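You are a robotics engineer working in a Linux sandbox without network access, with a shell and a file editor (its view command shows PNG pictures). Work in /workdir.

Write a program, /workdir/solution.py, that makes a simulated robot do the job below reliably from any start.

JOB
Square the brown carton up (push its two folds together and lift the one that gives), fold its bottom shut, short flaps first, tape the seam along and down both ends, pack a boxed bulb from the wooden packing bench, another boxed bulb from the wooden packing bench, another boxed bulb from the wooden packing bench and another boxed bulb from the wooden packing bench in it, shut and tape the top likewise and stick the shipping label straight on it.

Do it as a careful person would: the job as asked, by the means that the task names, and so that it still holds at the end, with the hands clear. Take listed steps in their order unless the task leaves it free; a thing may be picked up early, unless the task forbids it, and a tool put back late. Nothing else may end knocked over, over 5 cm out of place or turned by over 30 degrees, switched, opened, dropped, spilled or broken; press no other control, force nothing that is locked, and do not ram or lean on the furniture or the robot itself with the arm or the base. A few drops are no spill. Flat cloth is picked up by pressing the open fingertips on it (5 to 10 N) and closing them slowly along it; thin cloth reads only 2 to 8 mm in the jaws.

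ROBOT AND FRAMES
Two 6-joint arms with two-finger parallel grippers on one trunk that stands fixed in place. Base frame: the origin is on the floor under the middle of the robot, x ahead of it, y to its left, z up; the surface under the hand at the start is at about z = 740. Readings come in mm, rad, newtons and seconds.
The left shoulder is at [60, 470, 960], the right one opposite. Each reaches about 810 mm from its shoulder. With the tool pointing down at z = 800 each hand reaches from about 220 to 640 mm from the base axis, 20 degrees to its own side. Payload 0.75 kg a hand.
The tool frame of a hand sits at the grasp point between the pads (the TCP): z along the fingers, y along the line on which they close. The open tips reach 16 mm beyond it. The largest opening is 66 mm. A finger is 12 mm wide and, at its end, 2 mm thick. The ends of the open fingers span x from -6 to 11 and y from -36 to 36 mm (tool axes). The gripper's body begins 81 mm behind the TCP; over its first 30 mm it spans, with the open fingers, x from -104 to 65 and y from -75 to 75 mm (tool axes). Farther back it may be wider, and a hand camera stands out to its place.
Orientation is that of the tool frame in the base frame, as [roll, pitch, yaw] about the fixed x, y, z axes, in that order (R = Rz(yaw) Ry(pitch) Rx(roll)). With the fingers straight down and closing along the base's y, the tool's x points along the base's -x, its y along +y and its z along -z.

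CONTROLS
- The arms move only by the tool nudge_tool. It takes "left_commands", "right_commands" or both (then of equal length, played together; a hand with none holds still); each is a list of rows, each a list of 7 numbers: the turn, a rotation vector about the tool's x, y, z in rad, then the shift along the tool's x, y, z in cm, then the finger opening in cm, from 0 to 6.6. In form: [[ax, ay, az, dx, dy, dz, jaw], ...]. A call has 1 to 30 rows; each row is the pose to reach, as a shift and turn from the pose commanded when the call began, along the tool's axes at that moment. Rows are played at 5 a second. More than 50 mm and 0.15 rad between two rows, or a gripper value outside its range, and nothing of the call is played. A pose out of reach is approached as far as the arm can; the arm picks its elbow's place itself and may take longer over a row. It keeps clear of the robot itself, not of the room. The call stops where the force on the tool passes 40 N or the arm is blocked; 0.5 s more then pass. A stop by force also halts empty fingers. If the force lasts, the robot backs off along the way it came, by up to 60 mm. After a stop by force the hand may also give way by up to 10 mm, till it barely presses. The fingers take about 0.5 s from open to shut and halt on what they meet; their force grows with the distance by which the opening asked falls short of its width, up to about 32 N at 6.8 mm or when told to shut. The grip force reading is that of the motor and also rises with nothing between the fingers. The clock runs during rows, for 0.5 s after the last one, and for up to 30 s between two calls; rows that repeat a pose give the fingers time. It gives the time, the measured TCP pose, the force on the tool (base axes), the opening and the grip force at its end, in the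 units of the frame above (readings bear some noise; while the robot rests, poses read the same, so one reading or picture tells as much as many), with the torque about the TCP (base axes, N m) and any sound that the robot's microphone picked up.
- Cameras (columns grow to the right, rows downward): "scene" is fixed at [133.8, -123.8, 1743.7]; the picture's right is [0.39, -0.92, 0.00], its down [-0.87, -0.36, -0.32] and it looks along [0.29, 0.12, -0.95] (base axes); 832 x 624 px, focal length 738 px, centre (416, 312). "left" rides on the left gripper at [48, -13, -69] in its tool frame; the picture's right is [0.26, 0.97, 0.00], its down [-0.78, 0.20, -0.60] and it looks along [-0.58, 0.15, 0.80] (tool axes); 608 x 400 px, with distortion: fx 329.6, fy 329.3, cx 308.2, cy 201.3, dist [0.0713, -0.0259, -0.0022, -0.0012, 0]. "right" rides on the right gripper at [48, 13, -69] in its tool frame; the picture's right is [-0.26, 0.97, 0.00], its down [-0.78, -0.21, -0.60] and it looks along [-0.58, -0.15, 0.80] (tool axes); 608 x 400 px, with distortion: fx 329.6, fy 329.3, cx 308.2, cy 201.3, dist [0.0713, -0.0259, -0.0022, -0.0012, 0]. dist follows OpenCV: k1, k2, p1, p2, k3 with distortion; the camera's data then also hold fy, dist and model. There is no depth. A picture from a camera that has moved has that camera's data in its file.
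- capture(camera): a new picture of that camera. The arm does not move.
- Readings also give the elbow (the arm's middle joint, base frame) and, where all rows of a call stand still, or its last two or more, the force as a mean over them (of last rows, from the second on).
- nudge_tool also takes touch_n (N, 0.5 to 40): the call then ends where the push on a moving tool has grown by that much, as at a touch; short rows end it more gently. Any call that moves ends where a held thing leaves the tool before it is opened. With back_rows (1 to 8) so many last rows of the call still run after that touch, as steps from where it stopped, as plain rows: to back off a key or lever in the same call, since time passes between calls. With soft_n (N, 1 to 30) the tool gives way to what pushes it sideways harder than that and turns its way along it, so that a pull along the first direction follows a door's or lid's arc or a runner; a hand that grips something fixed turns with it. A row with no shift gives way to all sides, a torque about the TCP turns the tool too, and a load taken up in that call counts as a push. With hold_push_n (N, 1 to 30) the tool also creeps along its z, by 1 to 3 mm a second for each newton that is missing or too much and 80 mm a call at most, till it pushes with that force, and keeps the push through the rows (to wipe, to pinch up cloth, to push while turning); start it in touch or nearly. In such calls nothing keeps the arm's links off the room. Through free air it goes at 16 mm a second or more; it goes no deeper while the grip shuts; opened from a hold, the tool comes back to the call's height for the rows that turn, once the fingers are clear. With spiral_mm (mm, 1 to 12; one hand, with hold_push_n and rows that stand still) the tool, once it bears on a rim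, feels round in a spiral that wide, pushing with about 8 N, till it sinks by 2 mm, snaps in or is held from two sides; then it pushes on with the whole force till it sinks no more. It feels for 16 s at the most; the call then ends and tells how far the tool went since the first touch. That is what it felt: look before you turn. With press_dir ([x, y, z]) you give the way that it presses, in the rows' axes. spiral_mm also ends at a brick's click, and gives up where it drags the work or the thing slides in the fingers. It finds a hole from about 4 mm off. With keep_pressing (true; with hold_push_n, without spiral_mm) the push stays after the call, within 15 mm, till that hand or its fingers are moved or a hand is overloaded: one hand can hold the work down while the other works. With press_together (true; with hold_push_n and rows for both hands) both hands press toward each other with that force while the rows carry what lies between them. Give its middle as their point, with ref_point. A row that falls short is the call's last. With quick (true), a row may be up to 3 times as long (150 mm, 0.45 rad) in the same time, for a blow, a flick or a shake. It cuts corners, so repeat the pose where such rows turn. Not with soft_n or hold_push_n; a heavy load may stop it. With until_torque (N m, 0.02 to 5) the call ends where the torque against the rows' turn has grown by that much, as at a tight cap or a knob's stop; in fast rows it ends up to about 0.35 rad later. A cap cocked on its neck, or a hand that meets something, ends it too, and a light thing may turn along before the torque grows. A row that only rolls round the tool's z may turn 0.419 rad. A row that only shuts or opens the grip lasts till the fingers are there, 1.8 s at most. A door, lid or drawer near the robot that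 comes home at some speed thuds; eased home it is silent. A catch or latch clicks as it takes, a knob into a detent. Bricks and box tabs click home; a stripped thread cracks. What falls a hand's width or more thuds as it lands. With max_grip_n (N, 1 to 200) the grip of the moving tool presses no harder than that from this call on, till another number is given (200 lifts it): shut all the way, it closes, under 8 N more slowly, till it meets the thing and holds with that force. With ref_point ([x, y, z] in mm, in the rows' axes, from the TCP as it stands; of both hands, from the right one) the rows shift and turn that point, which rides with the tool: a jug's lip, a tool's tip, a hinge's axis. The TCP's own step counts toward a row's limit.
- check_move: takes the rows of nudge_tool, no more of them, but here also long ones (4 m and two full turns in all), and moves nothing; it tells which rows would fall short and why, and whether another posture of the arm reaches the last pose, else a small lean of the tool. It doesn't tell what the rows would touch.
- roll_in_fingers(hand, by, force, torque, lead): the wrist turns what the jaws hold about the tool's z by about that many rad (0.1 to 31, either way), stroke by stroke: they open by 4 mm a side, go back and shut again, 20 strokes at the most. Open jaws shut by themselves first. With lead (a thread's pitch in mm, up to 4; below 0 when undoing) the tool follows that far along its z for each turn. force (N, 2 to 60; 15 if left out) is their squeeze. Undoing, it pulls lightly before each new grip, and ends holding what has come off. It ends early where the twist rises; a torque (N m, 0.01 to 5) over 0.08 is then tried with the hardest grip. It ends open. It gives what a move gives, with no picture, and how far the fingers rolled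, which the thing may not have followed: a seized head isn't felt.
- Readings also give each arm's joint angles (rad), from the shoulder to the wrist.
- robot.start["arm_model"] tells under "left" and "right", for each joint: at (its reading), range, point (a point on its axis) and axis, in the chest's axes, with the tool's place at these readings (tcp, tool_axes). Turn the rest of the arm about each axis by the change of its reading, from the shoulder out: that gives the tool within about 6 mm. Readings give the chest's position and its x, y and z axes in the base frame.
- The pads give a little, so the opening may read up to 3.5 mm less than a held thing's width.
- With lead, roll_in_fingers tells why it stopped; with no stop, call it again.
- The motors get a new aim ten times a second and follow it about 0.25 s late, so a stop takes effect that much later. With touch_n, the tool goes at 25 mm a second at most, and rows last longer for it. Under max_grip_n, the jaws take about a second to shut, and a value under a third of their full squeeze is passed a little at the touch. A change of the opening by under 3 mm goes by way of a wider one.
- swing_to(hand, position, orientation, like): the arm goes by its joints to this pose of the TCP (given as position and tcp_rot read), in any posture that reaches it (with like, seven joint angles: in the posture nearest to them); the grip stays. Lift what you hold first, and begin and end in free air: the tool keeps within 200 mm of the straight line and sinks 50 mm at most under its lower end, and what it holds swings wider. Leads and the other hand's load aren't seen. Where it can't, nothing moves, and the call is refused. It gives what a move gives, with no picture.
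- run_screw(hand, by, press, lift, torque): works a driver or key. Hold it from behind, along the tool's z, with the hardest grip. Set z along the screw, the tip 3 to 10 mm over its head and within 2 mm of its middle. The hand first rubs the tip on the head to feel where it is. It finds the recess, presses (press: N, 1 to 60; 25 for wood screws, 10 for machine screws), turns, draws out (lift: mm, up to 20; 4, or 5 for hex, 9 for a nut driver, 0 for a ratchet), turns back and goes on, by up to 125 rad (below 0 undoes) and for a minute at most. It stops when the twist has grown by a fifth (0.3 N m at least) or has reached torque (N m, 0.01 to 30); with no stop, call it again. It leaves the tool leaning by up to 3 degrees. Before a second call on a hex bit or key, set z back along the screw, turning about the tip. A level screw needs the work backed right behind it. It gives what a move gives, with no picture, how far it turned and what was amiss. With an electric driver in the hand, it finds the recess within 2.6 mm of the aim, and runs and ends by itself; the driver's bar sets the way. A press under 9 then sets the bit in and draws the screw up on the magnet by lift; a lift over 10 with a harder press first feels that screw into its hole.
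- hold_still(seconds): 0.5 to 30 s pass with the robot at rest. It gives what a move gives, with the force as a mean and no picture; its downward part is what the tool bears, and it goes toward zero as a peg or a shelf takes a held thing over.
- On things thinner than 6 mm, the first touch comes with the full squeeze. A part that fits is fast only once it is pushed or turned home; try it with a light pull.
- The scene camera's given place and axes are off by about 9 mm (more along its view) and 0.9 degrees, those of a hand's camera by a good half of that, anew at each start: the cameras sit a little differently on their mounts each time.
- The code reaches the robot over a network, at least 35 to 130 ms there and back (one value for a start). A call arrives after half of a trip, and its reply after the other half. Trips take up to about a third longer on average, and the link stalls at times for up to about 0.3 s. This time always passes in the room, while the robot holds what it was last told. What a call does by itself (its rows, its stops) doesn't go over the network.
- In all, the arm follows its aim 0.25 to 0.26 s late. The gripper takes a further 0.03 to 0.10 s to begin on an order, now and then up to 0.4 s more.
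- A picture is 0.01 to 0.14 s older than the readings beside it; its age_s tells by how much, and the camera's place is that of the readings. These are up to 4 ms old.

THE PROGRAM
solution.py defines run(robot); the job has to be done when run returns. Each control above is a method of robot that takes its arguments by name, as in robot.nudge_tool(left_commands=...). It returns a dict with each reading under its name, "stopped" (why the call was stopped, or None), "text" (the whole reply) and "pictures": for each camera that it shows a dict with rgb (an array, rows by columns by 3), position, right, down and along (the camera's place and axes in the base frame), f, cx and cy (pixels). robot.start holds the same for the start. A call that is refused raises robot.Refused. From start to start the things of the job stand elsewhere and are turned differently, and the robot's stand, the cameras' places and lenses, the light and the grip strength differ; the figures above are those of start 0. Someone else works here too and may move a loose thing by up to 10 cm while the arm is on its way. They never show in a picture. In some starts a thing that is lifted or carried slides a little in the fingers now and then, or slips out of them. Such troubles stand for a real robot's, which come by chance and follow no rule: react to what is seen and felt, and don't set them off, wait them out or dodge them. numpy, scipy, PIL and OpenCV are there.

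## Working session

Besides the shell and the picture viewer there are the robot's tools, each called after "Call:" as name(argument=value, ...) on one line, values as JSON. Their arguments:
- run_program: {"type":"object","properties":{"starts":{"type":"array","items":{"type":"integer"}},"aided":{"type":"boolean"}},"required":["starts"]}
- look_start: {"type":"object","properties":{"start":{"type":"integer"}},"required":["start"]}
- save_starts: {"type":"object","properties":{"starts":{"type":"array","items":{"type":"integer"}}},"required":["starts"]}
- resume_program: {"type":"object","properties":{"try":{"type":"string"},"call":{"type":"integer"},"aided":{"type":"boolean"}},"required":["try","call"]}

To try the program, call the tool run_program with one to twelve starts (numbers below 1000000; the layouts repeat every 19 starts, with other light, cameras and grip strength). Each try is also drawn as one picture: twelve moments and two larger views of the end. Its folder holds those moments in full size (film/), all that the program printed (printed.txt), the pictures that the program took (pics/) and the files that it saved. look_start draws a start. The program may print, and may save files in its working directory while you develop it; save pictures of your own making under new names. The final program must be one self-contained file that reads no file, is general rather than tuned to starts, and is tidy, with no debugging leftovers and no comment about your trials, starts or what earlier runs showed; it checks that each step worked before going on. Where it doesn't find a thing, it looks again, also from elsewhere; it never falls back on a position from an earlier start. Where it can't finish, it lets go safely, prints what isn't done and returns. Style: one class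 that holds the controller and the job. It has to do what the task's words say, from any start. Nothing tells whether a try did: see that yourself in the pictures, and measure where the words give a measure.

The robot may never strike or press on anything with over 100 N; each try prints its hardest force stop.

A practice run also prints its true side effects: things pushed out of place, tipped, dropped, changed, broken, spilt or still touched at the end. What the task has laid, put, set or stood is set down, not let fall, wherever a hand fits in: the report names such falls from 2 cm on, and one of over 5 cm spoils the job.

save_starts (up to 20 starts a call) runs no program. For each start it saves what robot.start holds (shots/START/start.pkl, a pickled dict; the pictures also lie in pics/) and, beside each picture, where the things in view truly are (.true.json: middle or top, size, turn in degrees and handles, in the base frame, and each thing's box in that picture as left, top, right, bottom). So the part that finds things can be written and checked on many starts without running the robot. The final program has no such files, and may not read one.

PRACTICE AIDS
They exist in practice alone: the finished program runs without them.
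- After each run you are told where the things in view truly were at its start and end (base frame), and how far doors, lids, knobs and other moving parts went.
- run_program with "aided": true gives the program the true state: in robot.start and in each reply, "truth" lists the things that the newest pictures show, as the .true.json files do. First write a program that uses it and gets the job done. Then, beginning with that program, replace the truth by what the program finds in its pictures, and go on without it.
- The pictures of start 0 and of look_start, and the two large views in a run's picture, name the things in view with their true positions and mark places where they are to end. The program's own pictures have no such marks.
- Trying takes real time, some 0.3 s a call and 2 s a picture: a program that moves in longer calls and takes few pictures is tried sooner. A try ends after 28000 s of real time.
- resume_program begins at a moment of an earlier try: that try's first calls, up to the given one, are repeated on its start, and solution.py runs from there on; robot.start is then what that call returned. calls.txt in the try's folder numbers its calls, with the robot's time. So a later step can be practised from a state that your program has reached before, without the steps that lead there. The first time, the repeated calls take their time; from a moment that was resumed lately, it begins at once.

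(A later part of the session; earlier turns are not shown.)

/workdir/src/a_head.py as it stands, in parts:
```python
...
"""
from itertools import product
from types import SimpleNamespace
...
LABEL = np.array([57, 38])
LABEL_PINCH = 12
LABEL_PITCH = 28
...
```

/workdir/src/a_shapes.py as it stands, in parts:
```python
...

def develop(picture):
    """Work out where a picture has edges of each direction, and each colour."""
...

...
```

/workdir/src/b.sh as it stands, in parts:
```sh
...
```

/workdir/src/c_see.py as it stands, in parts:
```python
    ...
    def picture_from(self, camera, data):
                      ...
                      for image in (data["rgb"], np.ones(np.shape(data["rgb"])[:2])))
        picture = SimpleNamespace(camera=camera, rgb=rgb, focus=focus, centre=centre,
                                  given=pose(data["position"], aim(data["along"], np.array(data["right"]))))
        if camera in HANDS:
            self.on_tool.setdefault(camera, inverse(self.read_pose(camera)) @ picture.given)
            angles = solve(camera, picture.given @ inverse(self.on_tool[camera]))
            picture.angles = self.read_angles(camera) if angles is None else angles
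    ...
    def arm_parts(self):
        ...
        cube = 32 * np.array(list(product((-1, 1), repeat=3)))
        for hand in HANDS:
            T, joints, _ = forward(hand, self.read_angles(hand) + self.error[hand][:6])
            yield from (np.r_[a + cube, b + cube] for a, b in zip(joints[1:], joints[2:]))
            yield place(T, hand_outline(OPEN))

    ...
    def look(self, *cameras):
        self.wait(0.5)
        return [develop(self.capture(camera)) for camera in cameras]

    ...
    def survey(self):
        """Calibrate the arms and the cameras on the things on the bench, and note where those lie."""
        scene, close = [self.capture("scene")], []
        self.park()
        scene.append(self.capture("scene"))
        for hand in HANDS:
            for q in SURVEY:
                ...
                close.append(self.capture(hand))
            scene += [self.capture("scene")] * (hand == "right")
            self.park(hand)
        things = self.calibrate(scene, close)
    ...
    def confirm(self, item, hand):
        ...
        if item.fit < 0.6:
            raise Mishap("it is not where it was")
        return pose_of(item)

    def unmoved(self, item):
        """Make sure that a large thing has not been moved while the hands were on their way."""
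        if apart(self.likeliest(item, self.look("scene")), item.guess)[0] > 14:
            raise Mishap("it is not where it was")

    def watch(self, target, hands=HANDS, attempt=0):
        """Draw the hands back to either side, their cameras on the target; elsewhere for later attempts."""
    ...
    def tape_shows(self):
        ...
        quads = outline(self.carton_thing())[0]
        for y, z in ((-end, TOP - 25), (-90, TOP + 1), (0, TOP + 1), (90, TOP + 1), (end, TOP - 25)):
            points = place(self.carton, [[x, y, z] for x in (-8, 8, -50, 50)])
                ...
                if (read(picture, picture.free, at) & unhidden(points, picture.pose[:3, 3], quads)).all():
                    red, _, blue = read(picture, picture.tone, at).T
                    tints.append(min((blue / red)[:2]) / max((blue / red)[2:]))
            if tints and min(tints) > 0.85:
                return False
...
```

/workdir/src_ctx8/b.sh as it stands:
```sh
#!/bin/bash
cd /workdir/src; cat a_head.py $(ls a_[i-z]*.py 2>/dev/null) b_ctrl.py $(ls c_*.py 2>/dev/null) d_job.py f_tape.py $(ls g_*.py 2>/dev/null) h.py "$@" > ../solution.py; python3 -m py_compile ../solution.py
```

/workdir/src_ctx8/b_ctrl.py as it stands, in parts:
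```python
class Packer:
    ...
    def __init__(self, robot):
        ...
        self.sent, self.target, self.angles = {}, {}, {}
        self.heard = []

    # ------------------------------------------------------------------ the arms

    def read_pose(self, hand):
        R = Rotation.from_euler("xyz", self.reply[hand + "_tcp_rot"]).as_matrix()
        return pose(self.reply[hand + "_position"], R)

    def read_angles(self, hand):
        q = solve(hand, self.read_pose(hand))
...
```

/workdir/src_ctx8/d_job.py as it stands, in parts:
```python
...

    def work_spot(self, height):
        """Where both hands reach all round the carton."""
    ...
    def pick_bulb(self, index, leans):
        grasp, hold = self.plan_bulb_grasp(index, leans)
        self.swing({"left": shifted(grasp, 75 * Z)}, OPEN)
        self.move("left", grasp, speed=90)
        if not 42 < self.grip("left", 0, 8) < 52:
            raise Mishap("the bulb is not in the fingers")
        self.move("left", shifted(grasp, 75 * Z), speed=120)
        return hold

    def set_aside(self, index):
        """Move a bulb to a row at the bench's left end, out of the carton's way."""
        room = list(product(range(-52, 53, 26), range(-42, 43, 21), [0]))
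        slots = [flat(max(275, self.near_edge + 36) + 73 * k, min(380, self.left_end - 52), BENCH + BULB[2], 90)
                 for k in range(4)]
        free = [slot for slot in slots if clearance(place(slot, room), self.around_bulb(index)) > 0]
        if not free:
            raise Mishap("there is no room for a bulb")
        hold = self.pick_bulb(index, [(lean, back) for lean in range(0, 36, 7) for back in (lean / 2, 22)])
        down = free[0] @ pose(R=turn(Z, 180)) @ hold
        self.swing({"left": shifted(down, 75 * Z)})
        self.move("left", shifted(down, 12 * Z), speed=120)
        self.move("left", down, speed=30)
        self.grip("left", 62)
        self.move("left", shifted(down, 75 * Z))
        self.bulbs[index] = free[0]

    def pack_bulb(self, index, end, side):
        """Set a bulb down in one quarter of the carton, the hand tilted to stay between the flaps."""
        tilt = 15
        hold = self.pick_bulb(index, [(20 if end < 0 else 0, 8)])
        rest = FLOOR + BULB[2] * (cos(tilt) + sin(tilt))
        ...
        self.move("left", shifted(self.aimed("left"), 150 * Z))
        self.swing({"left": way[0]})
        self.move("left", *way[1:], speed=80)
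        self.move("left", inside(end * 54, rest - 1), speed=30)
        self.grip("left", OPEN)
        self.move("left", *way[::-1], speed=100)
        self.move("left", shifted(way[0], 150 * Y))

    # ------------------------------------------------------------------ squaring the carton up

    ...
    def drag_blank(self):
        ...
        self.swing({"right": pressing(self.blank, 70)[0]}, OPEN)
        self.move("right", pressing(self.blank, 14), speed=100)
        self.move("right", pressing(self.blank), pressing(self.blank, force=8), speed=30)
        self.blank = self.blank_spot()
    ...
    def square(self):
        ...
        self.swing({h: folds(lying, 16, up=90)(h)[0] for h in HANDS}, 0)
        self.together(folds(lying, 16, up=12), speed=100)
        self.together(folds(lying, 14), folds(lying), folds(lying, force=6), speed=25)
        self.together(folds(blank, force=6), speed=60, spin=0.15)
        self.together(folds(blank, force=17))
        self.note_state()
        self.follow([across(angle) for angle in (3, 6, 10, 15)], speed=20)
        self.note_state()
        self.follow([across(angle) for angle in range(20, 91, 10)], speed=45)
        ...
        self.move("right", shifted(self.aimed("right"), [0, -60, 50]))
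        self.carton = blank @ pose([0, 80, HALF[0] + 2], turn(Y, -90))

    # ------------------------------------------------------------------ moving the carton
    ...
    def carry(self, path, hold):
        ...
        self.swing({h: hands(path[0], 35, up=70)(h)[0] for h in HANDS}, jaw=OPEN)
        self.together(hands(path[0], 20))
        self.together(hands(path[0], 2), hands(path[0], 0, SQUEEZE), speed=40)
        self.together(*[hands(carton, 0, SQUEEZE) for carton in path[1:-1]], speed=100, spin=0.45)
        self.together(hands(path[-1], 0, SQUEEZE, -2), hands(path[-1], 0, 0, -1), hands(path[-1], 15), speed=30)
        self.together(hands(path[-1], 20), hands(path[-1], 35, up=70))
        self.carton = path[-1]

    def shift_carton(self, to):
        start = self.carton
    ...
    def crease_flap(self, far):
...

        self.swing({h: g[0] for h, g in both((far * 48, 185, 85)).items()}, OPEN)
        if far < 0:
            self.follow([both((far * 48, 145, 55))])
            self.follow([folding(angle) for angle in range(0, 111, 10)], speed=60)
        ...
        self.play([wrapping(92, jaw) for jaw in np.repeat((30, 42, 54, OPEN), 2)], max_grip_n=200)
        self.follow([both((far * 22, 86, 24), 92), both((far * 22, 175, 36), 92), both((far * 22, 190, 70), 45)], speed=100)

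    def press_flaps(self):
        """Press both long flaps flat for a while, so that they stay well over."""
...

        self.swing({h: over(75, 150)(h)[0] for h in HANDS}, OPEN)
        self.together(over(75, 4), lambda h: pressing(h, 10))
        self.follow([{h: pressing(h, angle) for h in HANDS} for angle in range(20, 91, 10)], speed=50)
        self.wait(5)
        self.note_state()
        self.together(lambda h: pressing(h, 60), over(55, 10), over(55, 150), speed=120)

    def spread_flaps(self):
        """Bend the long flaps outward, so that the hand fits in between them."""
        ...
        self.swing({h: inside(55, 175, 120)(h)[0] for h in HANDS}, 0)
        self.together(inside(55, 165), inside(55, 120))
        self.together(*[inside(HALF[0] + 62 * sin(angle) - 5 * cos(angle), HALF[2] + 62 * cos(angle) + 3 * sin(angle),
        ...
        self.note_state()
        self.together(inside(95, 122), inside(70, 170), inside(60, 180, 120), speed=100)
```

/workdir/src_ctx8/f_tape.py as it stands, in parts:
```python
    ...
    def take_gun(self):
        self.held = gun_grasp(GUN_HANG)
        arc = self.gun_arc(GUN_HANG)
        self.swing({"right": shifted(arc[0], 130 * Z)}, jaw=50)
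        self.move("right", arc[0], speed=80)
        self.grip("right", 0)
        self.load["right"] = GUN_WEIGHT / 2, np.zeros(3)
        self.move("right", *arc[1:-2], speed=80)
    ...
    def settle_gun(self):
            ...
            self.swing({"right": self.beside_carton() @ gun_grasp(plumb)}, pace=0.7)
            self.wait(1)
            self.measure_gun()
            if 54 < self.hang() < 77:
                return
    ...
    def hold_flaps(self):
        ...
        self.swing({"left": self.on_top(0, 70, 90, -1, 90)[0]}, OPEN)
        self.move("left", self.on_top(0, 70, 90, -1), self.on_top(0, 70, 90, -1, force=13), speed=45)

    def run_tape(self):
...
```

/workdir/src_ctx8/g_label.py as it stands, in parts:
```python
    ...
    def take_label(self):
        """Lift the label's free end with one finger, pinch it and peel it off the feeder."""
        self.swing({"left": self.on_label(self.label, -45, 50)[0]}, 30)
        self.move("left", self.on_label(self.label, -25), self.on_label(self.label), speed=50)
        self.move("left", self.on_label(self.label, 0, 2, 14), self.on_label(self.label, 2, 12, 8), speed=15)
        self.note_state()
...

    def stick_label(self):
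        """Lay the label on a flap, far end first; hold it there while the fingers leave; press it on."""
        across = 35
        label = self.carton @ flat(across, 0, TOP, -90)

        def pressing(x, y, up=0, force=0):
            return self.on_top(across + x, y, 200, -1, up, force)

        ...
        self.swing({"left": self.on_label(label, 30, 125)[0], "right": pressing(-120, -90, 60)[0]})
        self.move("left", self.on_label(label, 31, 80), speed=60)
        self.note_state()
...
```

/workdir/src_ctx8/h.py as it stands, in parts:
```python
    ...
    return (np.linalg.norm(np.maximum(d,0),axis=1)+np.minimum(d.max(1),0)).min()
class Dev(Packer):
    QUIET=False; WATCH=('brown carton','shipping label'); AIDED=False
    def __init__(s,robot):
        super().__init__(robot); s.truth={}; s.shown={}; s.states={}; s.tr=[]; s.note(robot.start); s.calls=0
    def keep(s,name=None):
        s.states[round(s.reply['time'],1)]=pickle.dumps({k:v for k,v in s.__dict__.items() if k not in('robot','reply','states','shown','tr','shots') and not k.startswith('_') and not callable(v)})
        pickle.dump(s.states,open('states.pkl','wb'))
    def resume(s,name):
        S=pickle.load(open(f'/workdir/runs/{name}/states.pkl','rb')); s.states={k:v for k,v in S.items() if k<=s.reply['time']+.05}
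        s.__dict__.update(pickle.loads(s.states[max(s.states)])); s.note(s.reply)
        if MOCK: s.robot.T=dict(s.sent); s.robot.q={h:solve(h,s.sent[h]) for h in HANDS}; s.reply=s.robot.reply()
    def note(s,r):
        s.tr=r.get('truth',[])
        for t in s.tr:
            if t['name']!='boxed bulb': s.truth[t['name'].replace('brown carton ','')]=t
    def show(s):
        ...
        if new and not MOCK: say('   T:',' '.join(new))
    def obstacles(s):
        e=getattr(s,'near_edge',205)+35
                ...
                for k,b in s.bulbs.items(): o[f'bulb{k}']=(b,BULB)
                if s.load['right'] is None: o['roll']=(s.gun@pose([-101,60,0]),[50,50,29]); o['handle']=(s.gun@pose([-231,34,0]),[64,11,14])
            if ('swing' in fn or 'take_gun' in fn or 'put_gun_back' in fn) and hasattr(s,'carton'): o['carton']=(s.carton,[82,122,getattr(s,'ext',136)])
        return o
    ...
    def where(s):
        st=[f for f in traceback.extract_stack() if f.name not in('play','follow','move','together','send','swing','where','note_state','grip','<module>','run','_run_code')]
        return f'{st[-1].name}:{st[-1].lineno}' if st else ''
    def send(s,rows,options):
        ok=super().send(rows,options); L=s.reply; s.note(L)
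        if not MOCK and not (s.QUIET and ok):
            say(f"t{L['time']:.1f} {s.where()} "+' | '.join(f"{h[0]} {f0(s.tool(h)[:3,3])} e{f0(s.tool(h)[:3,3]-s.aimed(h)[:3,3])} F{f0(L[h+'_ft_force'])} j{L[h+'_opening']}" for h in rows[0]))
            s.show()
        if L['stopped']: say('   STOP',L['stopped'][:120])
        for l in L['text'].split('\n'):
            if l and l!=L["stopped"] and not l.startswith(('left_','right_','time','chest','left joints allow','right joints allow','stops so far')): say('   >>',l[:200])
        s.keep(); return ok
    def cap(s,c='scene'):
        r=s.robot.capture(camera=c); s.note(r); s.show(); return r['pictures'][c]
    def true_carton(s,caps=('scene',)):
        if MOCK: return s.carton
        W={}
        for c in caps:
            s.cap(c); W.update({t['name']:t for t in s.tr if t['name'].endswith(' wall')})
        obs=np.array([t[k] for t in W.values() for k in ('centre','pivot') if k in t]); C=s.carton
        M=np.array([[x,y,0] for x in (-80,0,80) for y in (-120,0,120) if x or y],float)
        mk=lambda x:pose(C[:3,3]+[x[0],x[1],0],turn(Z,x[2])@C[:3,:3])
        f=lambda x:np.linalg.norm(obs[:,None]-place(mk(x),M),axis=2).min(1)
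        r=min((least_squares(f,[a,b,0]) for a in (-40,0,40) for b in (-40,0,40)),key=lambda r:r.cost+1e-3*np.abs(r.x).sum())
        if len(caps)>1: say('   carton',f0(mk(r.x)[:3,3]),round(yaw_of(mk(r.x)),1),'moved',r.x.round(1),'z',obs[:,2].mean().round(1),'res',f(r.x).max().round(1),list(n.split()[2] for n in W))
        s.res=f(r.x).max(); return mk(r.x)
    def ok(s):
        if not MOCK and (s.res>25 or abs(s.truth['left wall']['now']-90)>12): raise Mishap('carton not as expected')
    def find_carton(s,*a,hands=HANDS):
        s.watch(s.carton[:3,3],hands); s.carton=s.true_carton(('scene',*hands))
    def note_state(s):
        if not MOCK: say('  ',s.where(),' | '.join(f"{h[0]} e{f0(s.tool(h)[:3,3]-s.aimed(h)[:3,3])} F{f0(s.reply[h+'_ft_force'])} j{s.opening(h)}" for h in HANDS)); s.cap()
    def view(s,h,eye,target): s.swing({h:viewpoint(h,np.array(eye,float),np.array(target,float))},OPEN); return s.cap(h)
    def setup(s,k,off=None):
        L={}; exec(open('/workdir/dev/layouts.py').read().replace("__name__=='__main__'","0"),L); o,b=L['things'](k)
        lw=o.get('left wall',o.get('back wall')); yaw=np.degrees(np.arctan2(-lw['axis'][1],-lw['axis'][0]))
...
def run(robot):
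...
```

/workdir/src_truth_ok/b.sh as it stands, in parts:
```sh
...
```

```bash
cd /workdir/src; python3 - <<'E'
import re
def sub(f,a,b,n=1):
    s=open(f).read(); assert a in s,(f,a); open(f,'w').write(s.replace(a,b) if n==0 else s.replace(a,b,n))
sub('c_see.py','''                    red, _, blue = read(picture, picture.tone, at).T
                    tints.append(min((blue / red)[:2]) / max((blue / red)[2:]))
            if tints and min(tints) > 0.85:''','''                    red, green, _ = read(picture, picture.tone, at).T + 1
                    tints.append(min((green / red)[:2]) / min((green / red)[2:]))
            if tints and min(tints) > 0.955:''')
sub('c_see.py','((-end, TOP - 25), (-90, TOP + 1), (0, TOP + 1), (90, TOP + 1), (end, TOP - 25))','((-end, TOP - 30), (-90, TOP + 1), (0, TOP + 1), (90, TOP + 1), (end, TOP - 30))')
sub('a_head.py','from itertools import product','from functools import partial\nfrom itertools import product')
sub('b_ctrl.py','''        self.heard = []
''','''        self.heard = []
        self.again = False  # whether the step in hand has gone wrong before
        self.folds = None  # the carton's shear and flaps; None while it is a flat blank
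        self.doubts = []  # the states that the carton may still be in, if it was not seen since
        self.taken_from = None  # where the left hand took the bulb that it holds
        self.gun = None
        for camera in HANDS:
            self.on_tool[camera] = inverse(self.read_pose(camera)) @ given_pose(robot.start["pictures"][camera])
''')
sub('c_see.py','''        picture = SimpleNamespace(camera=camera, rgb=rgb, focus=focus, centre=centre,
                                  given=pose(data["position"], aim(data["along"], np.array(data["right"]))))
        if camera in HANDS:
            self.on_tool.setdefault(camera, inverse(self.read_pose(camera)) @ picture.given)
''','''        picture = SimpleNamespace(camera=camera, rgb=rgb, focus=focus, centre=centre, given=given_pose(data))
        if camera in HANDS:
''')
sub('a_shapes.py','''def develop(picture):''','''def given_pose(data):
    return pose(data["position"], aim(data["along"], np.array(data["right"])))


def develop(picture):''')
sub('c_see.py','''        scene, close = [self.capture("scene")], []
''','''        for hand in HANDS:
            self.synchronise(hand)
        scene, close = [self.capture("scene")], []
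''')
sub('c_see.py','''            scene += [self.capture("scene")] * (hand == "right")
''','''            scene.append(self.capture("scene"))
''')
sub('c_see.py','''        scene, close = [self.capture("scene")], []
        self.park()
        scene.append(self.capture("scene"))
''','''        self.park()
        scene, close = [self.capture("scene")], []
''')
# ---- job
f='d_job.py'
s=open(f).read(); s=s.replace('        self.note_state()\n',''); 
a=s.index('    def watch('); b=s.index('    def work_spot('); s=s[:a]+s[b:]; open(f,'w').write(s)
sub(f,'''        grasp, hold = self.plan_bulb_grasp(index, leans)
        self.swing({"left": shifted(grasp, 75 * Z)}, OPEN)
        self.move("left", grasp, speed=90)
        if not 42 < self.grip("left", 0, 8) < 52:
            raise Mishap("the bulb is not in the fingers")
        self.move("left", shifted(grasp, 75 * Z), speed=120)
        return hold
''','''        grasp, hold = self.plan_bulb_grasp(index, leans)
        self.swing({"left": shifted(grasp, 75 * Z)}, OPEN)
        seen = self.confirm(thing(bulb_shape, self.bulbs[index]), "left")
        grasp, self.bulbs[index] = seen @ inverse(self.bulbs[index]) @ grasp, seen
        self.move("left", shifted(grasp, 45 * Z), grasp, speed=90)
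        self.grip("left", 0, 8)
        self.check_bulb()
        self.taken_from = grasp
        self.move("left", shifted(grasp, 75 * Z), speed=120)
        return hold

    def check_bulb(self):
        if not 42 < self.opening("left") < 52:
            raise Mishap("the bulb is not in the fingers")

    def release_bulb(self, jaw):
        self.check_bulb()
        if self.tool("left")[2, 3] > self.aimed("left")[2, 3] + 14:
            raise Mishap("something is under the bulb")
        self.grip("left", jaw)
        self.taken_from = None

    def set_down(self, grasp):
        self.swing({"left": shifted(grasp, 75 * Z)})
        self.move("left", shifted(grasp, 12 * Z), speed=120)
        self.move("left", grasp, speed=30)
        self.release_bulb(62)
        self.move("left", shifted(grasp, 75 * Z))
''')
sub(f,'''        room = list(product(range(-52''','''        if self.again:
            self.look_for_bulbs()
        room = list(product(range(-52''')
sub(f,'''        down = free[0] @ pose(R=turn(Z, 180)) @ hold
        self.swing({"left": shifted(down, 75 * Z)})
        self.move("left", shifted(down, 12 * Z), speed=120)
        self.move("left", down, speed=30)
        self.grip("left", 62)
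        self.move("left", shifted(down, 75 * Z))
''','''        self.set_down(free[0] @ pose(R=turn(Z, 180)) @ hold)
''')
sub(f,'''        tilt = 15
        hold = self''','''        if self.again:
            self.look_for_bulbs()
        tilt = 15
        hold = self''')
sub(f,'''        self.swing({"left": way[0]})
''','''        self.swing({"left": way[0]})
        self.unmoved()
''')
sub(f,'''        self.grip("left", OPEN)
        self.move("left", *way[::-1]''','''        self.release_bulb(OPEN)
        del self.bulbs[index]
        self.move("left", *way[::-1]''')
sub(f,'''        self.move("right", pressing(self.blank, 14), speed=100)
''','''        self.unmoved()
        self.move("right", pressing(self.blank, 14), speed=100)
''')
sub(f,'''        self.together(folds(lying, 16, up=12), speed=100)
''','''        self.unmoved()
        self.together(folds(lying, 16, up=12), speed=100)
''')
sub(f,'''        self.carton = blank @ pose([0, 80, HALF[0] + 2], turn(Y, -90))
''','')
sub(f,'''        self.together(folds(blank, force=17))
''','''        self.together(folds(blank, force=17))
        self.doubts = [thing(blank_shape, blank)]
        self.carton, self.folds = blank @ pose([0, 80, HALF[0] + 2], turn(Y, -90)), np.array([4.0, 0, 0, 0, 0, 0])
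''')
sub(f,'''        self.together(hands(path[0], 20))
''','''        self.unmoved()
        self.together(hands(path[0], 20))
''')
sub(f,'''        self.together(*[hands(carton, 0, SQUEEZE) for carton in path[1:-1]]''','''        self.carton = path[-1]
        self.together(*[hands(carton, 0, SQUEEZE) for carton in path[1:-1]]''')
sub(f,'''up=70))
        self.carton = path[-1]
''','''up=70))
''')
sub(f,'''both((far * 48, 185, 85)).items()}, OPEN)
''','''both((far * 48, 185, 85)).items()}, OPEN)
        self.unmoved()
''')
sub(f,'''both((far * 22, 190, 70), 45)], speed=100)
''','''both((far * 22, 190, 70), 45)], speed=100)
        self.folds[[2 + (far > 0), 4, 5]] = 36, 75, 75
''')
sub(f,'''for h in HANDS}, OPEN)
        self.together(over(75, 4)''','''for h in HANDS}, OPEN)
        self.unmoved()
        self.together(over(75, 4)''')
sub(f,'''over(55, 150), speed=120)
''','''over(55, 150), speed=120)
        self.folds[2:4] = 50
''')
sub(f,'''        self.together(inside(55, 165), inside''','''        self.unmoved()
        self.together(inside(55, 165), inside''')
sub(f,'''inside(60, 180, 120), speed=100)
''','''inside(60, 180, 120), speed=100)
        self.folds[2:4] = -20
''')
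sub('c_see.py','''    def unmoved(self, item):
        """Make sure that a large thing has not been moved while the hands were on their way."""
''','''    def unmoved(self):
        """Make sure that the carton has not been moved while the hands were on their way."""
        item = self.carton_thing()
''')
sub('c_see.py','''> 14:
            raise Mishap("it is not where it was")''','''> 14:
            raise Mishap("the carton is not where it was")''')
# ---- tape
f='f_tape.py'
s=open(f).read(); s=re.sub(r'        self.check\(1?\)\n','',s); open(f,'w').write(s)
sub(f,'''        arc = self.gun_arc(GUN_HANG)
        self.swing({"right": shifted(arc[0], 130 * Z)}, jaw=50)
        self.move("right", arc[0], speed=80)
        self.grip("right", 0)
''','''        self.swing({"right": shifted(self.gun_arc(GUN_HANG)[0], 130 * Z)}, OPEN)
        self.gun = self.confirm(thing(gun_shape, self.gun), "right")
        arc = self.gun_arc(GUN_HANG)
        self.move("right", goal(shifted(arc[0], 90 * Z), jaw=50), arc[0], speed=80)
        if not 14 < self.grip("right", 0) < 28:
            raise Mishap("the tape gun is not in the fingers")
''')
sub(f,'''            self.wait(1)
            self.measure_gun()
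            if 54 < self.hang() < 77:''','''            self.wait(0.5)
            if self.measure_gun() > 0.5 and 54 < self.hang() < 77:''')
sub(f,'''        self.move("left", self.on_top(0, 70, 90, -1), self.on_top(0, 70, 90, -1, force=13), speed=45)
''','''        self.unmoved()
        self.move("left", self.on_top(0, 70, 90, -1), self.on_top(0, 70, 90, -1, force=13), speed=45)
        self.folds[2:] = 90
        self.find_carton(hands=["right"])
''')
s=open(f).read()
s+='''    def tape(self):
        if self.gun is None or self.again:
            self.gun = self.find_gun()
        self.hold_flaps()
        self.take_gun()
        self.settle_gun()
        self.run_tape()
        self.put_gun_back()

'''
s=s.replace('speed=100)\n\n\n    def tape','speed=100)\n\n    def tape'); open(f,'w').write(s)
f='g_label.py'
s=open(f).read(); s=s.replace('        self.note_state()\n',''); open(f,'w').write(s)
sub(f,'''        self.swing({"left": self.on_label(self.label, -45, 50)[0]}, 30)
        self.move("left", self.on_label(self.label, -25), self.on_label(self.label), speed=50)
''','''        if self.again:
            self.label = pose_of(self.find([thing(label_shape, self.label)], ["left"]))
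        self.swing({"left": self.on_label(self.label, -45, 50)[0]}, OPEN)
        self.label = self.confirm(thing(label_shape, self.label), "left")
        self.move("left", self.on_label(self.label, -25, jaw=30), self.on_label(self.label), speed=50)
''')
sub(f,'''    def stick_label(self):''','''    def label_spot(self):
        """On one long flap, overlapping the tape and reading along it."""
        return self.carton @ flat(LABEL_ACROSS, 0, TOP, -90)

    def stick_label(self):''')
sub(f,'''        across = 35
        label = self.carton @ flat(across, 0, TOP, -90)
''','''        label = self.label_spot()
''')
sub(f,'across + x','LABEL_ACROSS + x')
sub(f,'''        self.move("left", self.on_label(label, 31, 80)''','''        self.unmoved()
        self.move("left", self.on_label(label, 31, 80)''')
sub('a_head.py','LABEL_PINCH = 12','LABEL_ACROSS = 35\nLABEL_PINCH = 12')
open('g_main.py','w').write('''
    def put_label_on(self):
        self.take_label()
        self.stick_label()

    def label_shows(self):
        """Whether the newest pictures show the label lying straight on the carton."""
        label = self.locate(thing(partial(label_shape, BROWN), shifted(self.label_spot(), Z)), self.pictures)
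        return label.fit > 0.6 and np.less(apart(pose_of(label), self.label_spot()), (25, 0.17)).all()

    # ------------------------------------------------------------------ getting clear

    def draw_back(self, hand, height=1050):
        """Take a hand back along its fingers, then up as far as it reaches."""
        way = [shifted(self.aimed(hand) @ pose(-30 * Z), 10 * Z)]
        while way[-1][2, 3] < height and solve(hand, shifted(way[-1], 20 * Z), 0.1) is not None:
            way.append(shifted(way[-1], 20 * Z))
        self.move(hand, *way, speed=100)

    def free_left(self):
        if self.taken_from is not None and self.opening("left") > 42:
            self.draw_back("left", 1000)
            self.set_down(self.taken_from)
        self.taken_from = None
        self.grip("left", OPEN)
        self.draw_back("left")

    def free_right(self):
        if self.load["right"] is not None and self.opening("right") > 14:
            self.draw_back("right", 1150)
            self.put_gun_back()
        self.load["right"] = None
        self.grip("right", OPEN)
        self.draw_back("right")

    def retreat(self):
        """Put back what the hands hold and get them clear, as far as that goes."""
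        for part in (*[partial(self.synchronise, hand) for hand in HANDS], self.free_left, self.free_right, self.park):
            try:
                part()
            except (Mishap, self.robot.Refused) as mishap:
                print("Getting clear:", mishap)

    # ------------------------------------------------------------------ the job

    def bring(self, where):
        """Move the carton to the place for a step, unless it is about there."""
        for attempt in range(2):
            if self.folds is None:
                now, spot, go = self.blank, self.blank_spot(), self.drag_blank
            else:
                now, spot = self.carton, where(self.carton[2, 3] - BENCH)
                go = partial(self.shift_carton, spot)
            if np.less(apart(now, spot), (35, 0.2) if self.folds is None else (18, 0.09)).all():
                return
            self.doubts = [self.carton_thing()]
            go()
            self.see_carton()

    def see_carton(self):
        self.find_carton(*self.doubts)
        self.doubts = []

    def work(self, where, act, done):
        """Do a step on the carton at its place, and see whether it worked."""
        if self.doubts:
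            self.see_carton()
            if done():
                return
        if where:
            self.bring(where)
        self.doubts = [self.carton_thing()]
        act()
        self.see_carton()
        if not done():
            raise Mishap("the pictures show that it did not work")

    def turn_upright(self):
        """Take the carton's taped side as its bottom from here on."""
        self.carton, self.folds = self.carton @ pose(R=turn(Y, 180)), np.array([0.0, 90, 0, 0, 0, 0])

    def steps(self):
        """The job as a list of what is to be done and how."""
        def step(what, where, act, done):
            return what, partial(self.work, where, act, done)

        def roll(what, above, up):
            return step(what, None, partial(self.roll_carton, HALF[2] + FLAP, above), lambda: self.carton[:3, 2] @ up > 0.7)

        def close(side):
            fold, work = f"fold the {side} shut", self.work_spot
            return [step(fold, work, partial(self.crease_flap, -1), lambda: self.folds[2] > 18 and min(self.folds[4:]) > 35),
                    step(fold, work, partial(self.crease_flap, 1), lambda: self.folds[3] > 18),
                    step(fold, work, self.press_flaps, lambda: min(self.folds[2:]) > 38),
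                    step(f"tape the {side}", self.station, self.tape, lambda: min(self.folds[2:]) == 90 and self.tape_shows())]

        quarters = (-1, 1), (-1, -1), (1, 1), (1, -1)
        return [("find the things", self.survey),
                *[("move the bulbs out of the way", partial(self.set_aside, index)) for index in range(4)],
                step("square the carton up", self.blank_spot, self.square, lambda: self.folds is not None),
                roll("stand the carton on end", HALF[2] + FLAP, Z),
                *close("bottom"),
                ("turn the carton over", partial(self.work, self.work_spot, lambda: None, lambda: True)),
                roll("turn the carton over", TOP, X),
                roll("turn the carton over", TOP, -Z),
                ("turn the carton over", self.turn_upright),
                step("open the top", self.work_spot, self.spread_flaps, lambda: max(self.folds[2:4]) < -8),
                *[step(f"pack bulb {index + 1}", self.work_spot, partial(self.pack_bulb, index, *quarter),
                       lambda index=index: index not in self.bulbs) for index, quarter in enumerate(quarters)],
                *close("top"),
                step("stick the label on", self.station, self.put_label_on, self.label_shows)]

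    def attempt(self, what, step):
        """Do a step; after a mishap get clear and try again. Tell whether it is done."""
        for attempt in range(TRIES):
            self.again = attempt > 0
            try:
                step()
                return True
            except (Mishap, self.robot.Refused) as mishap:
                print(f"Trying to {what}: {mishap}")
                self.retreat()
        return False

    def run(self):
        steps = self.steps()
        for number, (what, step) in enumerate(steps):
            if not self.attempt(what, step):
                print("Not done:", "; ".join(dict.fromkeys(what for what, _ in steps[number:])))
                return
        print("The carton is packed, taped and labelled.")
''')
open('z_run.py','w').write('''

def run(robot):
    Packer(robot).run()
''')
E
grep -n "Z, Z\|def shift_carton" -A3 d_job.py | head
```

```text
194:    def shift_carton(self, to):
195-        start = self.carton
196-        path = [shifted(blend(start, to, t), 14 * Z) for t in np.linspace(0, 1, 5)]
197:        self.carry([start, *path, to], (32 * Z, Z, 62, -1))
198-
199-    def roll_carton(self, below, above):
200-        """Give the carton a quarter turn away from the robot, in the air, to the work spot.
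```

```bash
cd /workdir/src; python3 - <<'E'
import re
def sub(f,a,b,n=1):
    s=open(f).read(); assert a in s,(f,a); open(f,'w').write(s.replace(a,b) if n==0 else s.replace(a,b,n))
f='g_main.py'
sub(f,'''        def roll(what, above, up):
            return step(what, None, partial''','''        def roll(what, where, above, up):
            return step(what, where, partial''')
sub(f,'''roll("stand the carton on end", HALF''','''roll("stand the carton on end", None, HALF''')
sub(f,'''                ("turn the carton over", partial(self.work, self.work_spot, lambda: None, lambda: True)),
                roll("turn the carton over", TOP, X),
                roll("turn the carton over", TOP, -Z),''','''                roll("turn the carton over", self.work_spot, TOP, X),
                roll("turn the carton over", None, TOP, -Z),''')
s=open('h.py').read()
head=s[:s.index('class Dev(')]
obst=s[s.index('    def obstacles(s):'):s.index('    def send(s')].replace("if s.load['right'] is None: o['roll']=(s.gun@","if s.load['right'] is None: o['roll']=(s.gun0@").replace("(s.gun@pose([-231","(s.gun0@pose([-231").replace("getattr(s,'ext',136)","58 if s.folds[2]>=90 else 100 if s.folds[2]>45 else 136").replace("and hasattr(s,'carton')","and s.folds is not None")
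obst=obst.replace("'note_state','grip'","'watch','look','find','find_carton','see_carton','confirm','unmoved','grip'")
gun=s[s.index('    def true_gun(s):'):s.index('    def measure_gun(s):')]
new=head+'''class Dev(Packer):
    QUIET=True; WATCH=('brown carton','shipping label')
    def __init__(s,robot):
        if RESUME and not MOCK:
            s.robot=robot; s.reply=robot.start
        else: super().__init__(robot); s.number=0
        s.truth={}; s.shown={}; s.states={}; s.tr=[]; s.note(robot.start)
        if RESUME and not MOCK:
            S=pickle.load(open(f'/workdir/runs/{RESUME}/states.pkl','rb')); s.states={k:v for k,v in S.items() if k<=s.reply['time']+.35}
            say('resume',s.reply['time'],max(s.states)); s.__dict__.update(pickle.loads(s.states[max(s.states)])); s.doubts=[]
    def keep(s):
        s.states[round(s.reply['time'],1)]=pickle.dumps({k:v for k,v in s.__dict__.items() if k not in('robot','reply','states','shown','tr','pictures','doubts') and not callable(v)})
        pickle.dump(s.states,open('states.pkl','wb'))
'''+s[s.index('    def note(s,r):'):s.index('    def obstacles(s):')].replace("            if t['name']!='boxed bulb'","            if t['name']=='boxed bulb': s.tb=getattr(s,'tb',[])[-11:]+[t]\n            if t['name']!='boxed bulb'")+obst+'''    def send(s,rows,options):
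        ok=super().send(rows,options); L=s.reply
        if not MOCK and not (s.QUIET and ok):
            say(f"t{L['time']:.1f} {s.where()} "+' | '.join(f"{h[0]} {f0(s.tool(h)[:3,3])} e{f0(s.tool(h)[:3,3]-s.aimed(h)[:3,3])} F{f0(L[h+'_ft_force'])} j{L[h+'_opening']}" for h in rows[0]))
        if L['stopped']: say('   STOP',L['stopped'][:160])
        for l in L['text'].split('\\n'):
            if l and l!=L["stopped"] and not l.startswith(('left_','right_','time','chest','left joints allow','right joints allow','stops so far','heard: rip')): say('   >>',l[:200])
        return ok
    def capture(s,camera):
        r=s.robot.capture(camera=camera); s.note(r); s.show(); return s.picture_from(camera,r['pictures'][camera])
    def look(s,*c): return [] if MOCK else super().look(*c)
    def grip(s,hand,jaw,force=200):
        o=super().grip(hand,jaw,force)
        if not MOCK and jaw==0: say('   grip',hand,o)
        return 20 if MOCK and hand=='right' else o
    def survey(s):
        if not MOCK:
            t0=time.process_time(); super().survey(); say('  bench',round(s.near_edge),round(s.left_end),'blank',xyy(s.blank),'label',xyy(s.label),*[xyy(b) for b in s.bulbs.values()],'cpu',round(time.process_time()-t0))
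            return say('  ',*[f0(s.error[c]*([1e3]*6+[1]*3+[1e3]*3)) for c in CAMERAS])
        k=int(os.environ.get('K',10))
        L={}; exec(open('/workdir/dev/layouts.py').read().replace("__name__=='__main__'","0"),L); o,b=L['things'](k)
        lw=o.get('left wall',o.get('back wall')); yaw=np.degrees(np.arctan2(-lw['axis'][1],-lw['axis'][0]))
        s.blank=flat(*lw['centre'][:2],740,yaw)@pose([0,-120 if 'left wall' in o else 80,0])
        s.bulbs=dict(enumerate(sorted([flat(*t['centre'],t['yaw']) for t in b],key=lambda T:-T[1,3]))); t=o['shipping label']; s.label=flat(*t['centre'],t['yaw']+90)
        dx,dy=SHIFT.get(k,(0,0)); s.near_edge=205+dx; s.left_end=390+dy; s.dy=dy
        g=[float(v) for v in os.environ.get('G','424,-548,5').split(',')]; s.gun0=flat(g[0]+dx,g[1]+dy,769,g[2])@pose([142,-51,0])
        for h in HANDS: s.synchronise(h)
        s.park()
    def calibrate(s,*a):
        th=super().calibrate(*a); say('  fits',f0([t.fit*100 for t in th])); return th
    def find(s,items,hands=HANDS,**k):
        if not MOCK: return super().find(items,hands,**k)
        s.watch(items[0].guess[:3,3],hands); return items[0]
    def locate(s,item,pictures):
        g=item.guess; super().locate(item,pictures)
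        say('   locate',getattr(item.shape,'__name__','stuck')[:6],xyy(pose_of(item)),'z',round(item.guess[2,3]),'d',f0(pose_of(item)[:2,3]-g[:2,3]),f0(item.more+item.change[6:]),'fit',round(item.fit,2),int(item.count)); return item
    def confirm(s,item,hand):
        if MOCK: return item.guess
        try: return super().confirm(item,hand)
        finally: say('   confirm',item.shape.__name__[:5],xyy(pose_of(item)),'d',item.change[:2].round(1),round(np.degrees(item.change[5]),1),'fit',round(item.fit,2),int(item.count))
    def unmoved(s):
        if not MOCK: super().unmoved()
    def likeliest(s,item,pictures):
        if len(pictures)==1:
            n=s.search(item,pictures,(20,20),range(-6,7,2))[0]; f=s.search(item,pictures,(120,120),range(-39,40,3))[0]
            say('   hover',s.where(),round(n[0]),f0((n[1]-item.guess)[:2,3]),'far',round(f[0]),f0((f[1]-item.guess)[:2,3]))
        return super().likeliest(item,pictures)
    def find_gun(s):
        if MOCK:
            for eye in ((320,-500,1100),(410,-600,1080),(250,-620,1050)): s.swing({'right':viewpoint('right',np.array(eye),np.array([450,-530,BENCH]))},OPEN)
            return s.gun0
        G=super().find_gun(); t=s.truth.get('red tape gun'); say('   gun',xyy(G),xyy(flat(*t['centre'],t['yaw'])@pose([142,-51,0])) if t else ''); return G
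    def measure_gun(s):
        if MOCK: return 1
        fit=super().measure_gun(); say('   gun in hand fit',round(fit,2),'hang',round(s.hang(),1),'at',place(s.held,9*Z).round(1))
        if s.truth:
            s.capture('scene'); H,x=s.true_gun(); say('     true',x.round(1),'roller err',(inverse(s.held)-inverse(H))[:3,3].round(1))
        return fit
    def tape_shows(s): return MOCK or super().tape_shows()
    def label_shows(s): return MOCK or super().label_shows()
    def retreat(s):
        say('RETREAT',traceback.format_exc().strip().split('\\n')[-1],[f'{f.name}:{f.lineno}' for f in traceback.extract_tb(sys.exc_info()[2])][2:]); s.retreats=getattr(s,'retreats',0)+1
        if s.retreats>MAXRETREAT: raise SystemError('too many retreats')
        super().retreat()
'''+gun+'''    def run(s):
        steps=s.steps()
        for s.number in range(s.number,min(len(steps),UNTIL+1)):
            what,step=steps[s.number]; s.keep(); say('==',s.number,what,round(s.reply['time'],1))
            if not s.attempt(what,step): return say('FAILED',what)
        s.number+=1; s.keep(); say('== end',round(s.reply['time'],1))
import time
def xyy(T): return '('+' '.join(f'{v:.0f}' for v in (*T[:2,3],yaw_of(T)))+')'
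RESUME=None; UNTIL=99; MAXRETREAT=3
'''+s[s.index('SHIFT={'):s.index('def run(robot)')]+'''def go(s): s.run()
def run(robot):
    s=Dev(robot)
    try: go(s)
    except Exception as e: say('ABORT',repr(e)); say(traceback.format_exc()[-900:]); print('ABORT',repr(e))
'''
open('h.py','w').write(new)
open('t1.py','w').write("RESUME=None; UNTIL=99\n")
E
./b.sh t1.py && python3 ../dev/mock.py 10 | grep -v "^==" | cut -c1-200 | head -40
```

```text
  ! run_tape:1255 left carton 8
  ! carry:1054 right joints [ 0.44  0.07  1.47  0.96  0.27 -0.72] [0.81 0.74 2.34 2.81 1.39 1.89]
  ! spread_flaps:1151 hands 29
  ! carry:1055 left plat 7
  ! carry:1056 left plat 3
  ! run_tape:1255 left carton 6
  ! take_label:1304 left feeder 3
  ! take_label:1305 left feeder -6
  ! press:1322 hands 23
  ! press:1323 hands 26
  ! stick_label:1331 hands 33
mock done 338 calls 993 s
```

```bash
cd /workdir/src; echo "RESUME=None; UNTIL=10" > t1.py; ./b.sh t1.py
```

```text
(no output)
```

Call:
run_program(starts=[10], aided=true)

```text
start 10: the program ran to its end; ended at 702 s after 321 calls; force stops 2, the hardest at 44 N; side effects: none; picture: runs/072_start10/film.png
truly, at the start (base frame, mm): brown carton middle [390.0, -40.0, 742.0], turned -90.0 degrees; boxed bulb middle [467.0, 173.0, 764.0], turned 148.0 degrees; brown carton inside top [340.0, -40.0, 823.0], turned -90.0 degrees; boxed bulb middle [309.0, 265.0, 764.0], turned -4.0 degrees; boxed bulb middle [435.0, 264.0, 764.0], turned 5.0 degrees; boxed bulb middle [303.0, 170.0, 764.0], turned 3.0 degrees; shipping label middle [575.0, 215.0, 815.0], turned -90.0 degrees; brown carton left bottom flap middle [298.0, 0.0, 748.0], turned to 0.0 degrees (shut 90.0, open 0.0); brown carton front bottom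 flap middle [294.0, -40.0, 742.0], turned to 0.0 degrees (shut 90.0, open 0.0); label feeder middle [601.0, 215.0, 777.0], turned -90.0 degrees; brown carton left wall middle [390.0, 0.0, 748.0], turned to 2.0 degrees (shut 90.0, open 0.0); brown carton back bottom flap middle [294.0, -200.0, 751.0], turned to 0.0 degrees (shut 90.0, open 0.0); brown carton back wall middle [390.0, -200.0, 751.0], turned to 178.0 degrees (shut 90.0, open 0.0); brown carton left top flap middle [482.0, 0.0, 748.0], turned to 0.0 degrees (shut 90.0, open 0.0); brown carton front top flap middle [486.0, -40.0, 742.0], turned to 0.0 degrees (shut 90.0, open 0.0); brown carton back top flap middle [486.0, -200.0, 751.0], turned to 0.0 degrees (shut 90.0, open 0.0)
truly, at the end (base frame, mm): brown carton middle [309.0, -270.0, 876.0], turned -44.0 degrees; boxed bulb middle [275.0, 385.0, 764.0], turned 91.0 degrees; brown carton inside top [365.0, -211.0, 926.0], turned -44.0 degrees; boxed bulb middle [421.0, 381.0, 764.0], turned -89.0 degrees; boxed bulb middle [496.0, 383.0, 764.0], turned 91.0 degrees; shipping label middle [575.0, 215.0, 815.0], turned -90.0 degrees; brown carton left bottom flap middle [307.0, -154.0, 930.0], turned to 87.3 degrees (shut 90.0, open 0.0); brown carton left wall middle [277.0, -126.0, 876.0], turned to 89.9 degrees (shut 90.0, open 0.0); brown carton back bottom flap middle [400.0, -175.0, 957.0], turned to 51.6 degrees (shut 90.0, open 0.0); red tape gun middle [300.0, -385.0, 789.0], turned 123.0 degrees; brown carton back wall middle [422.0, -152.0, 876.0], turned to 90.1 degrees (shut 90.0, open 0.0); clear fuse cover middle [365.0, -830.0, 760.0], turned 0.0 degrees; brown carton left top flap middle [277.0, -126.0, 784.0], turned to -0.0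 degrees (shut 90.0, open 0.0); brown carton front bottom flap middle [331.0, -247.0, 957.0], turned to 51.6 degrees (shut 90.0, open 0.0); brown carton right wall middle [453.0, -295.0, 876.0], turned to 89.9 degrees (shut 90.0, open 0.0); brown carton right bottom flap middle [424.0, -267.0, 930.0], turned to 87.2 degrees (shut 90.0, open 0.0)
truly, parts that move: brown carton left bottom flap turns from 90 (shut) to 0 (open) degrees: 0 at the start, 0 to 96.3 on the way, 87.3 at the end; brown carton front bottom flap turns from 90 (shut) to 0 (open) degrees: 0 at the start, 0 to 90.3 on the way, 51.6 at the end; brown carton left wall turns from 90 (shut) to 0 (open) degrees: 2 at the start, 2 to 132.5 on the way, 89.9 at the end; brown carton back bottom flap turns from 90 (shut) to 0 (open) degrees: 0 at the start, 0 to 90.3 on the way, 51.6 at the end; brown carton back wall turns from 90 (shut) to 0 (open) degrees: 178 at the start, 47.5 to 178 on the way, 90.1 at the end; brown carton left top flap turns from 90 (shut) to 0 (open) degrees: 0 at the start, 0 to 0 on the way, -0 at the end; brown carton front top flap turns from 90 (shut) to 0 (open) degrees: 0 at the start, 0 to 2.3 on the way, 1 at the end; brown carton back top flap turns from 90 (shut) to 0 (open) degrees: 0 at the start, -0.5 to 0.7 on the way, 0.2 at the end
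Trying to move the bulbs out of the way: it is not where it was
Trying to tape the bottom: the tape gun hangs askew in the fingers
Getting clear: the arm was stopped
Trying to tape the bottom: the tape gun is not to be seen
Getting clear: the arm was stopped
Trying to tape the bottom: the tape gun is not to be seen
ABORT SystemError('too many retreats')
```

```bash
cd /workdir; cat $(ls -d runs/*/ | tail -1)log.txt | cut -c1-200
```

```text
== 0 find the things 0.0
   T: bbf=0 btf=0 carton[390 -40 742]y-90t0 label[575 215 815]y-90t0
   T: fbf=0 lbf=0 ltf=0 lw=2
   T: ftf=0
   T: rbf=0 rtf=0
  fits [100 99 99 96 95 94 92]
  bench 205 491 blank (387 -119 -0) label (572 215 -0) (308 266 176) (434 264 5) (465 173 148) (301 171 3) cpu 19
   [16 6 1 -46 0 -19 -2 3 1 5 -5 0] [-7 -1 3 20 7 2 -2 2 9 -7 2 3] [0 0 0 0 0 0 -6 -4 -3 7 3 15]
== 1 move the bulbs out of the way 125.7
   confirm bulb_ (311 270 178) d [3.5 4.6] 2.2 fit 0.44 27
RETREAT <run_path>.Mishap: it is not where it was ['pick_bulb:907', 'confirm:1589', 'confirm:777']
   confirm bulb_ (300 360 175) d [-0.5 -0.7] -0.4 fit 1.0 26
   grip left 47.3
== 2 move the bulbs out of the way 168.5
   confirm bulb_ (432 264 5) d [ 0.5 -1.6] -0.2 fit 0.95 20
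   grip left 47.3
== 3 move the bulbs out of the way 206.0
   confirm bulb_ (464 174 147) d [ 0.5 -1.4] -0.4 fit 1.0 26
   grip left 47.3
== 4 move the bulbs out of the way 228.2
   confirm bulb_ (301 171 3) d [ 0.8 -1.4] -0.7 fit 1.0 26
   grip left 47.3
== 5 square the carton up 247.3
   hover likeliest:1596 70 [0 0] far 70 [0 0]
   T: carton[392 -24 742]y-90t0 lw=84
   locate carton (388 -44 -1) z 822 d [3 -14] [3 0 0 0 0 0] fit 0.75 1028
   locate blank_ (403 -97 -1) z 740 d [18 13] [] fit 0.36 572
== 6 stand the carton on end 290.7
   hover likeliest:1596 77 [0 0] far 77 [0 0]
   T: carton[304 14 876]y-89t90 lw=89
   locate carton (382 15 1) z 876 d [4 0] [1 0 0 -3 0 0] fit 0.82 1404
   locate carton (421 -6 -1) z 822 d [33 39] [2 0 0 0 0 0] fit 0.42 1016
== 7 fold the bottom shut 321.9
   hover likeliest:1596 93 [0 0] far 93 [0 0]
   T: carton[315 18 876]y-91t90 fbf=32 lbf=87 rbf=84
   locate carton (393 15 -1) z 876 d [11 0] [1 0 34 -2 84 87] fit 0.75 1433
   locate carton (393 16 -1) z 876 d [10 1] [-1 0 34 -2 83 86] fit 0.81 1428
== 8 fold the bottom shut 372.4
   hover likeliest:1596 112 [0 0] far 112 [0 0]
   T: bbf=37 carton[303 16 876]y-91t90 lbf=86 lw=90 rbf=86
   locate carton (381 15 -1) z 876 d [-11 -1] [-1 0 31 35 86 85] fit 0.81 1452
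   locate carton (381 15 -1) z 876 d [-11 -1] [-1 0 31 35 86 85] fit 0.82 1456
== 9 fold the bottom shut 417.6
   hover likeliest:1596 109 [0 0] far 109 [0 0]
   T: bbf=51 carton[301 17 876]y-91t90 fbf=51 lbf=88 rbf=88
   locate carton (379 15 -2) z 876 d [-2 0] [-1 0 50 49 88 88] fit 0.85 1338
   locate carton (379 15 -2) z 876 d [-2 0] [-1 0 50 49 88 80] fit 0.8 1366
== 10 tape the bottom 461.2
   hover likeliest:1596 99 [0 0] far 99 [0 0]
   T: bbf=50 carton[308 -272 876]y-44t90 fbf=50 lbf=87 rbf=87
   T: ftf=1
   locate carton (362 -212 46) z 876 d [3 3] [-1 0 48 49 91 87] fit 0.82 1332
   locate carton (310 -73 -5) z 876 d [-69 -88] [-1 0 20 4 81 79] fit 0.36 1407
   gun (567 -485 6) (570 -486 5)
   hover likeliest:1596 50 [0 0] far 50 [0 0]
   T: bbf=90 carton[308 -271 876]y-44t90 fbf=90 lbf=90 rbf=90
   locate carton (362 -213 46) z 876 d [0 -2] [-1 0 90 90 90 90] fit 0.78 596
   confirm gun_s (566 -494 4) d [-0.4 -8.7] -2.0 fit 0.7 27
   grip right 22.8
   gun in hand fit 0.2 hang 100.5 at [-225.8   34.   -11.3]
     true [  71.5    0.4   -0.  -228.6   31.5  -13.1] roller err [-114.9    1.1   20.7]
   gun in hand fit 0.16 hang 100.8 at [-226.1   34.   -11.8]
     true [  71.6    0.2   -0.1 -228.6   32.   -13. ] roller err [-115.5    1.2   20.6]
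   gun in hand fit 0.28 hang 87.3 at [-226.    34.   -12.4]
     true [  70.6    0.     0.3 -229.3   32.3  -12.9] roller err [-65.5   1.7  22.3]
   gun in hand fit 0.32 hang 98.9 at [-226.8   34.   -11.7]
     true [  60.4   -0.3    0.3 -229.7   32.4  -11.2] roller err [-146.8    2.9   40.5]
   gun in hand fit 0.23 hang 98.6 at [-227.5   34.   -11.4]
     true [  60.    -0.1   -0.3 -229.    31.9  -10.8] roller err [-146.4    2.6   42.5]
   gun in hand fit 0.28 hang 98.9 at [-226.3   34.   -11.6]
     true [  59.9   -0.8   -0.7 -229.6   32.1  -10.4] roller err [-147.6    4.8   40.5]
RETREAT <run_path>.Mishap: the tape gun hangs askew in the fingers ['tape:1286', 'settle_gun:1209']
t599.7 put_gun_back:1277 r [377 -474 959] e[39 0 192] F[-2 -1 -1] j23.1
   STOP stopped in row 22 (right hand): the force on the tool passed its limit at 44 N (the readings are from after the stop); the commanded pose is now the measured on
   T: bbf=52 carton[309 -270 876]y-44t90 fbf=52 lbf=87 rbf=87
   locate carton (362 -209 46) z 876 d [0 4] [-1 0 90 90 90 90] fit 0.65 1259
   locate carton (363 -209 46) z 876 d [0 2] [-1 0 50 50 85 86] fit 0.82 1333
RETREAT <run_path>.Mishap: the tape gun is not to be seen ['tape:1283', 'find_gun:1602', 'find_gun:839']
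t667.2 put_gun_back:1277 r [305 -475 803] e[-33 -1 37] F[3 0 -2] j66.0
   STOP stopped in row 4 (right hand): the force on the tool passed its limit at 40 N (the readings are from after the stop); the commanded pose is now the measured one
   locate carton (362 -209 46) z 876 d [0 0] [-1 0 50 50 86 86] fit 0.82 1334
   locate carton (363 -209 46) z 876 d [0 0] [-1 0 50 50 86 86] fit 0.82 1336
RETREAT <run_path>.Mishap: the tape gun is not to be seen ['tape:1283', 'find_gun:1602', 'find_gun:839']
ABORT SystemError('too many retreats')
at(*t['centre'],t['yaw'])@pose([142,-51,0])) if t else ''); return G
  File "solution.py", line 839, in find_gun
    raise Mishap("the tape gun is not to be seen")
<run_path>.Mishap: the tape gun is not to be seen

During handling of the above exception, another exception occurred:

Traceback (most recent call last):
  File "solution.py", line 1638, in run
    try: go(s)
         ~~^^^
  File "solution.py", line 1635, in go
    def go(s): s.run()
               ~~~~~^^
  File "solution.py", line 1627, in run
    if not s.attempt(what,step): return say('FAILED',what)
           ~~~~~~~~~^^^^^^^^^^^
  File "solution.py", line 1460, in attempt
    self.retreat()
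    ~~~~~~~~~~~~^^
  File "solution.py", line 1613, in retreat
    if s.retreats>MAXRETREAT: raise SystemError('too many retreats')
                              ^^^^^^^^^^^^^^^^^^^^^^^^^^^^^^^^^^^^^^
SystemError: too many retreats
```

```bash
cd /workdir; ls runs/072_start10/pics | grep png | tail -42 | head -30 | tr '\n' ' '; python3 - <<'E'
import cv2,numpy as np,glob
g=sorted(glob.glob('runs/072_start10/pics/*png')); 
L=[f for f in g if f.endswith('right.png')]; S=[f for f in g if f.endswith('scene.png')]
n=lambda f:int(f.split('/')[-1][:3])
pairs=[(a,b) for a,b in zip(g,g[1:]) if a in L and b in S]; print([n(a) for a in L])
E
```

```text
205_scene.png 209_scene.png 219_left.png 220_right.png 221_scene.png 225_scene.png 234_left.png 235_right.png 236_scene.png 239_scene.png 247_left.png 248_right.png 249_scene.png 252_right.png 255_scene.png 259_right.png 260_scene.png 264_right.png 274_right.png 275_scene.png 279_right.png 280_scene.png 284_right.png 285_scene.png 289_right.png 290_scene.png 294_right.png 295_scene.png 299_right.png 300_scene.png [0, 42, 46, 50, 54, 57, 61, 65, 70, 172, 186, 204, 220, 235, 248, 252, 259, 264, 274, 279, 284, 289, 294, 299, 318, 322, 325, 328, 347, 351, 354, 357]
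```

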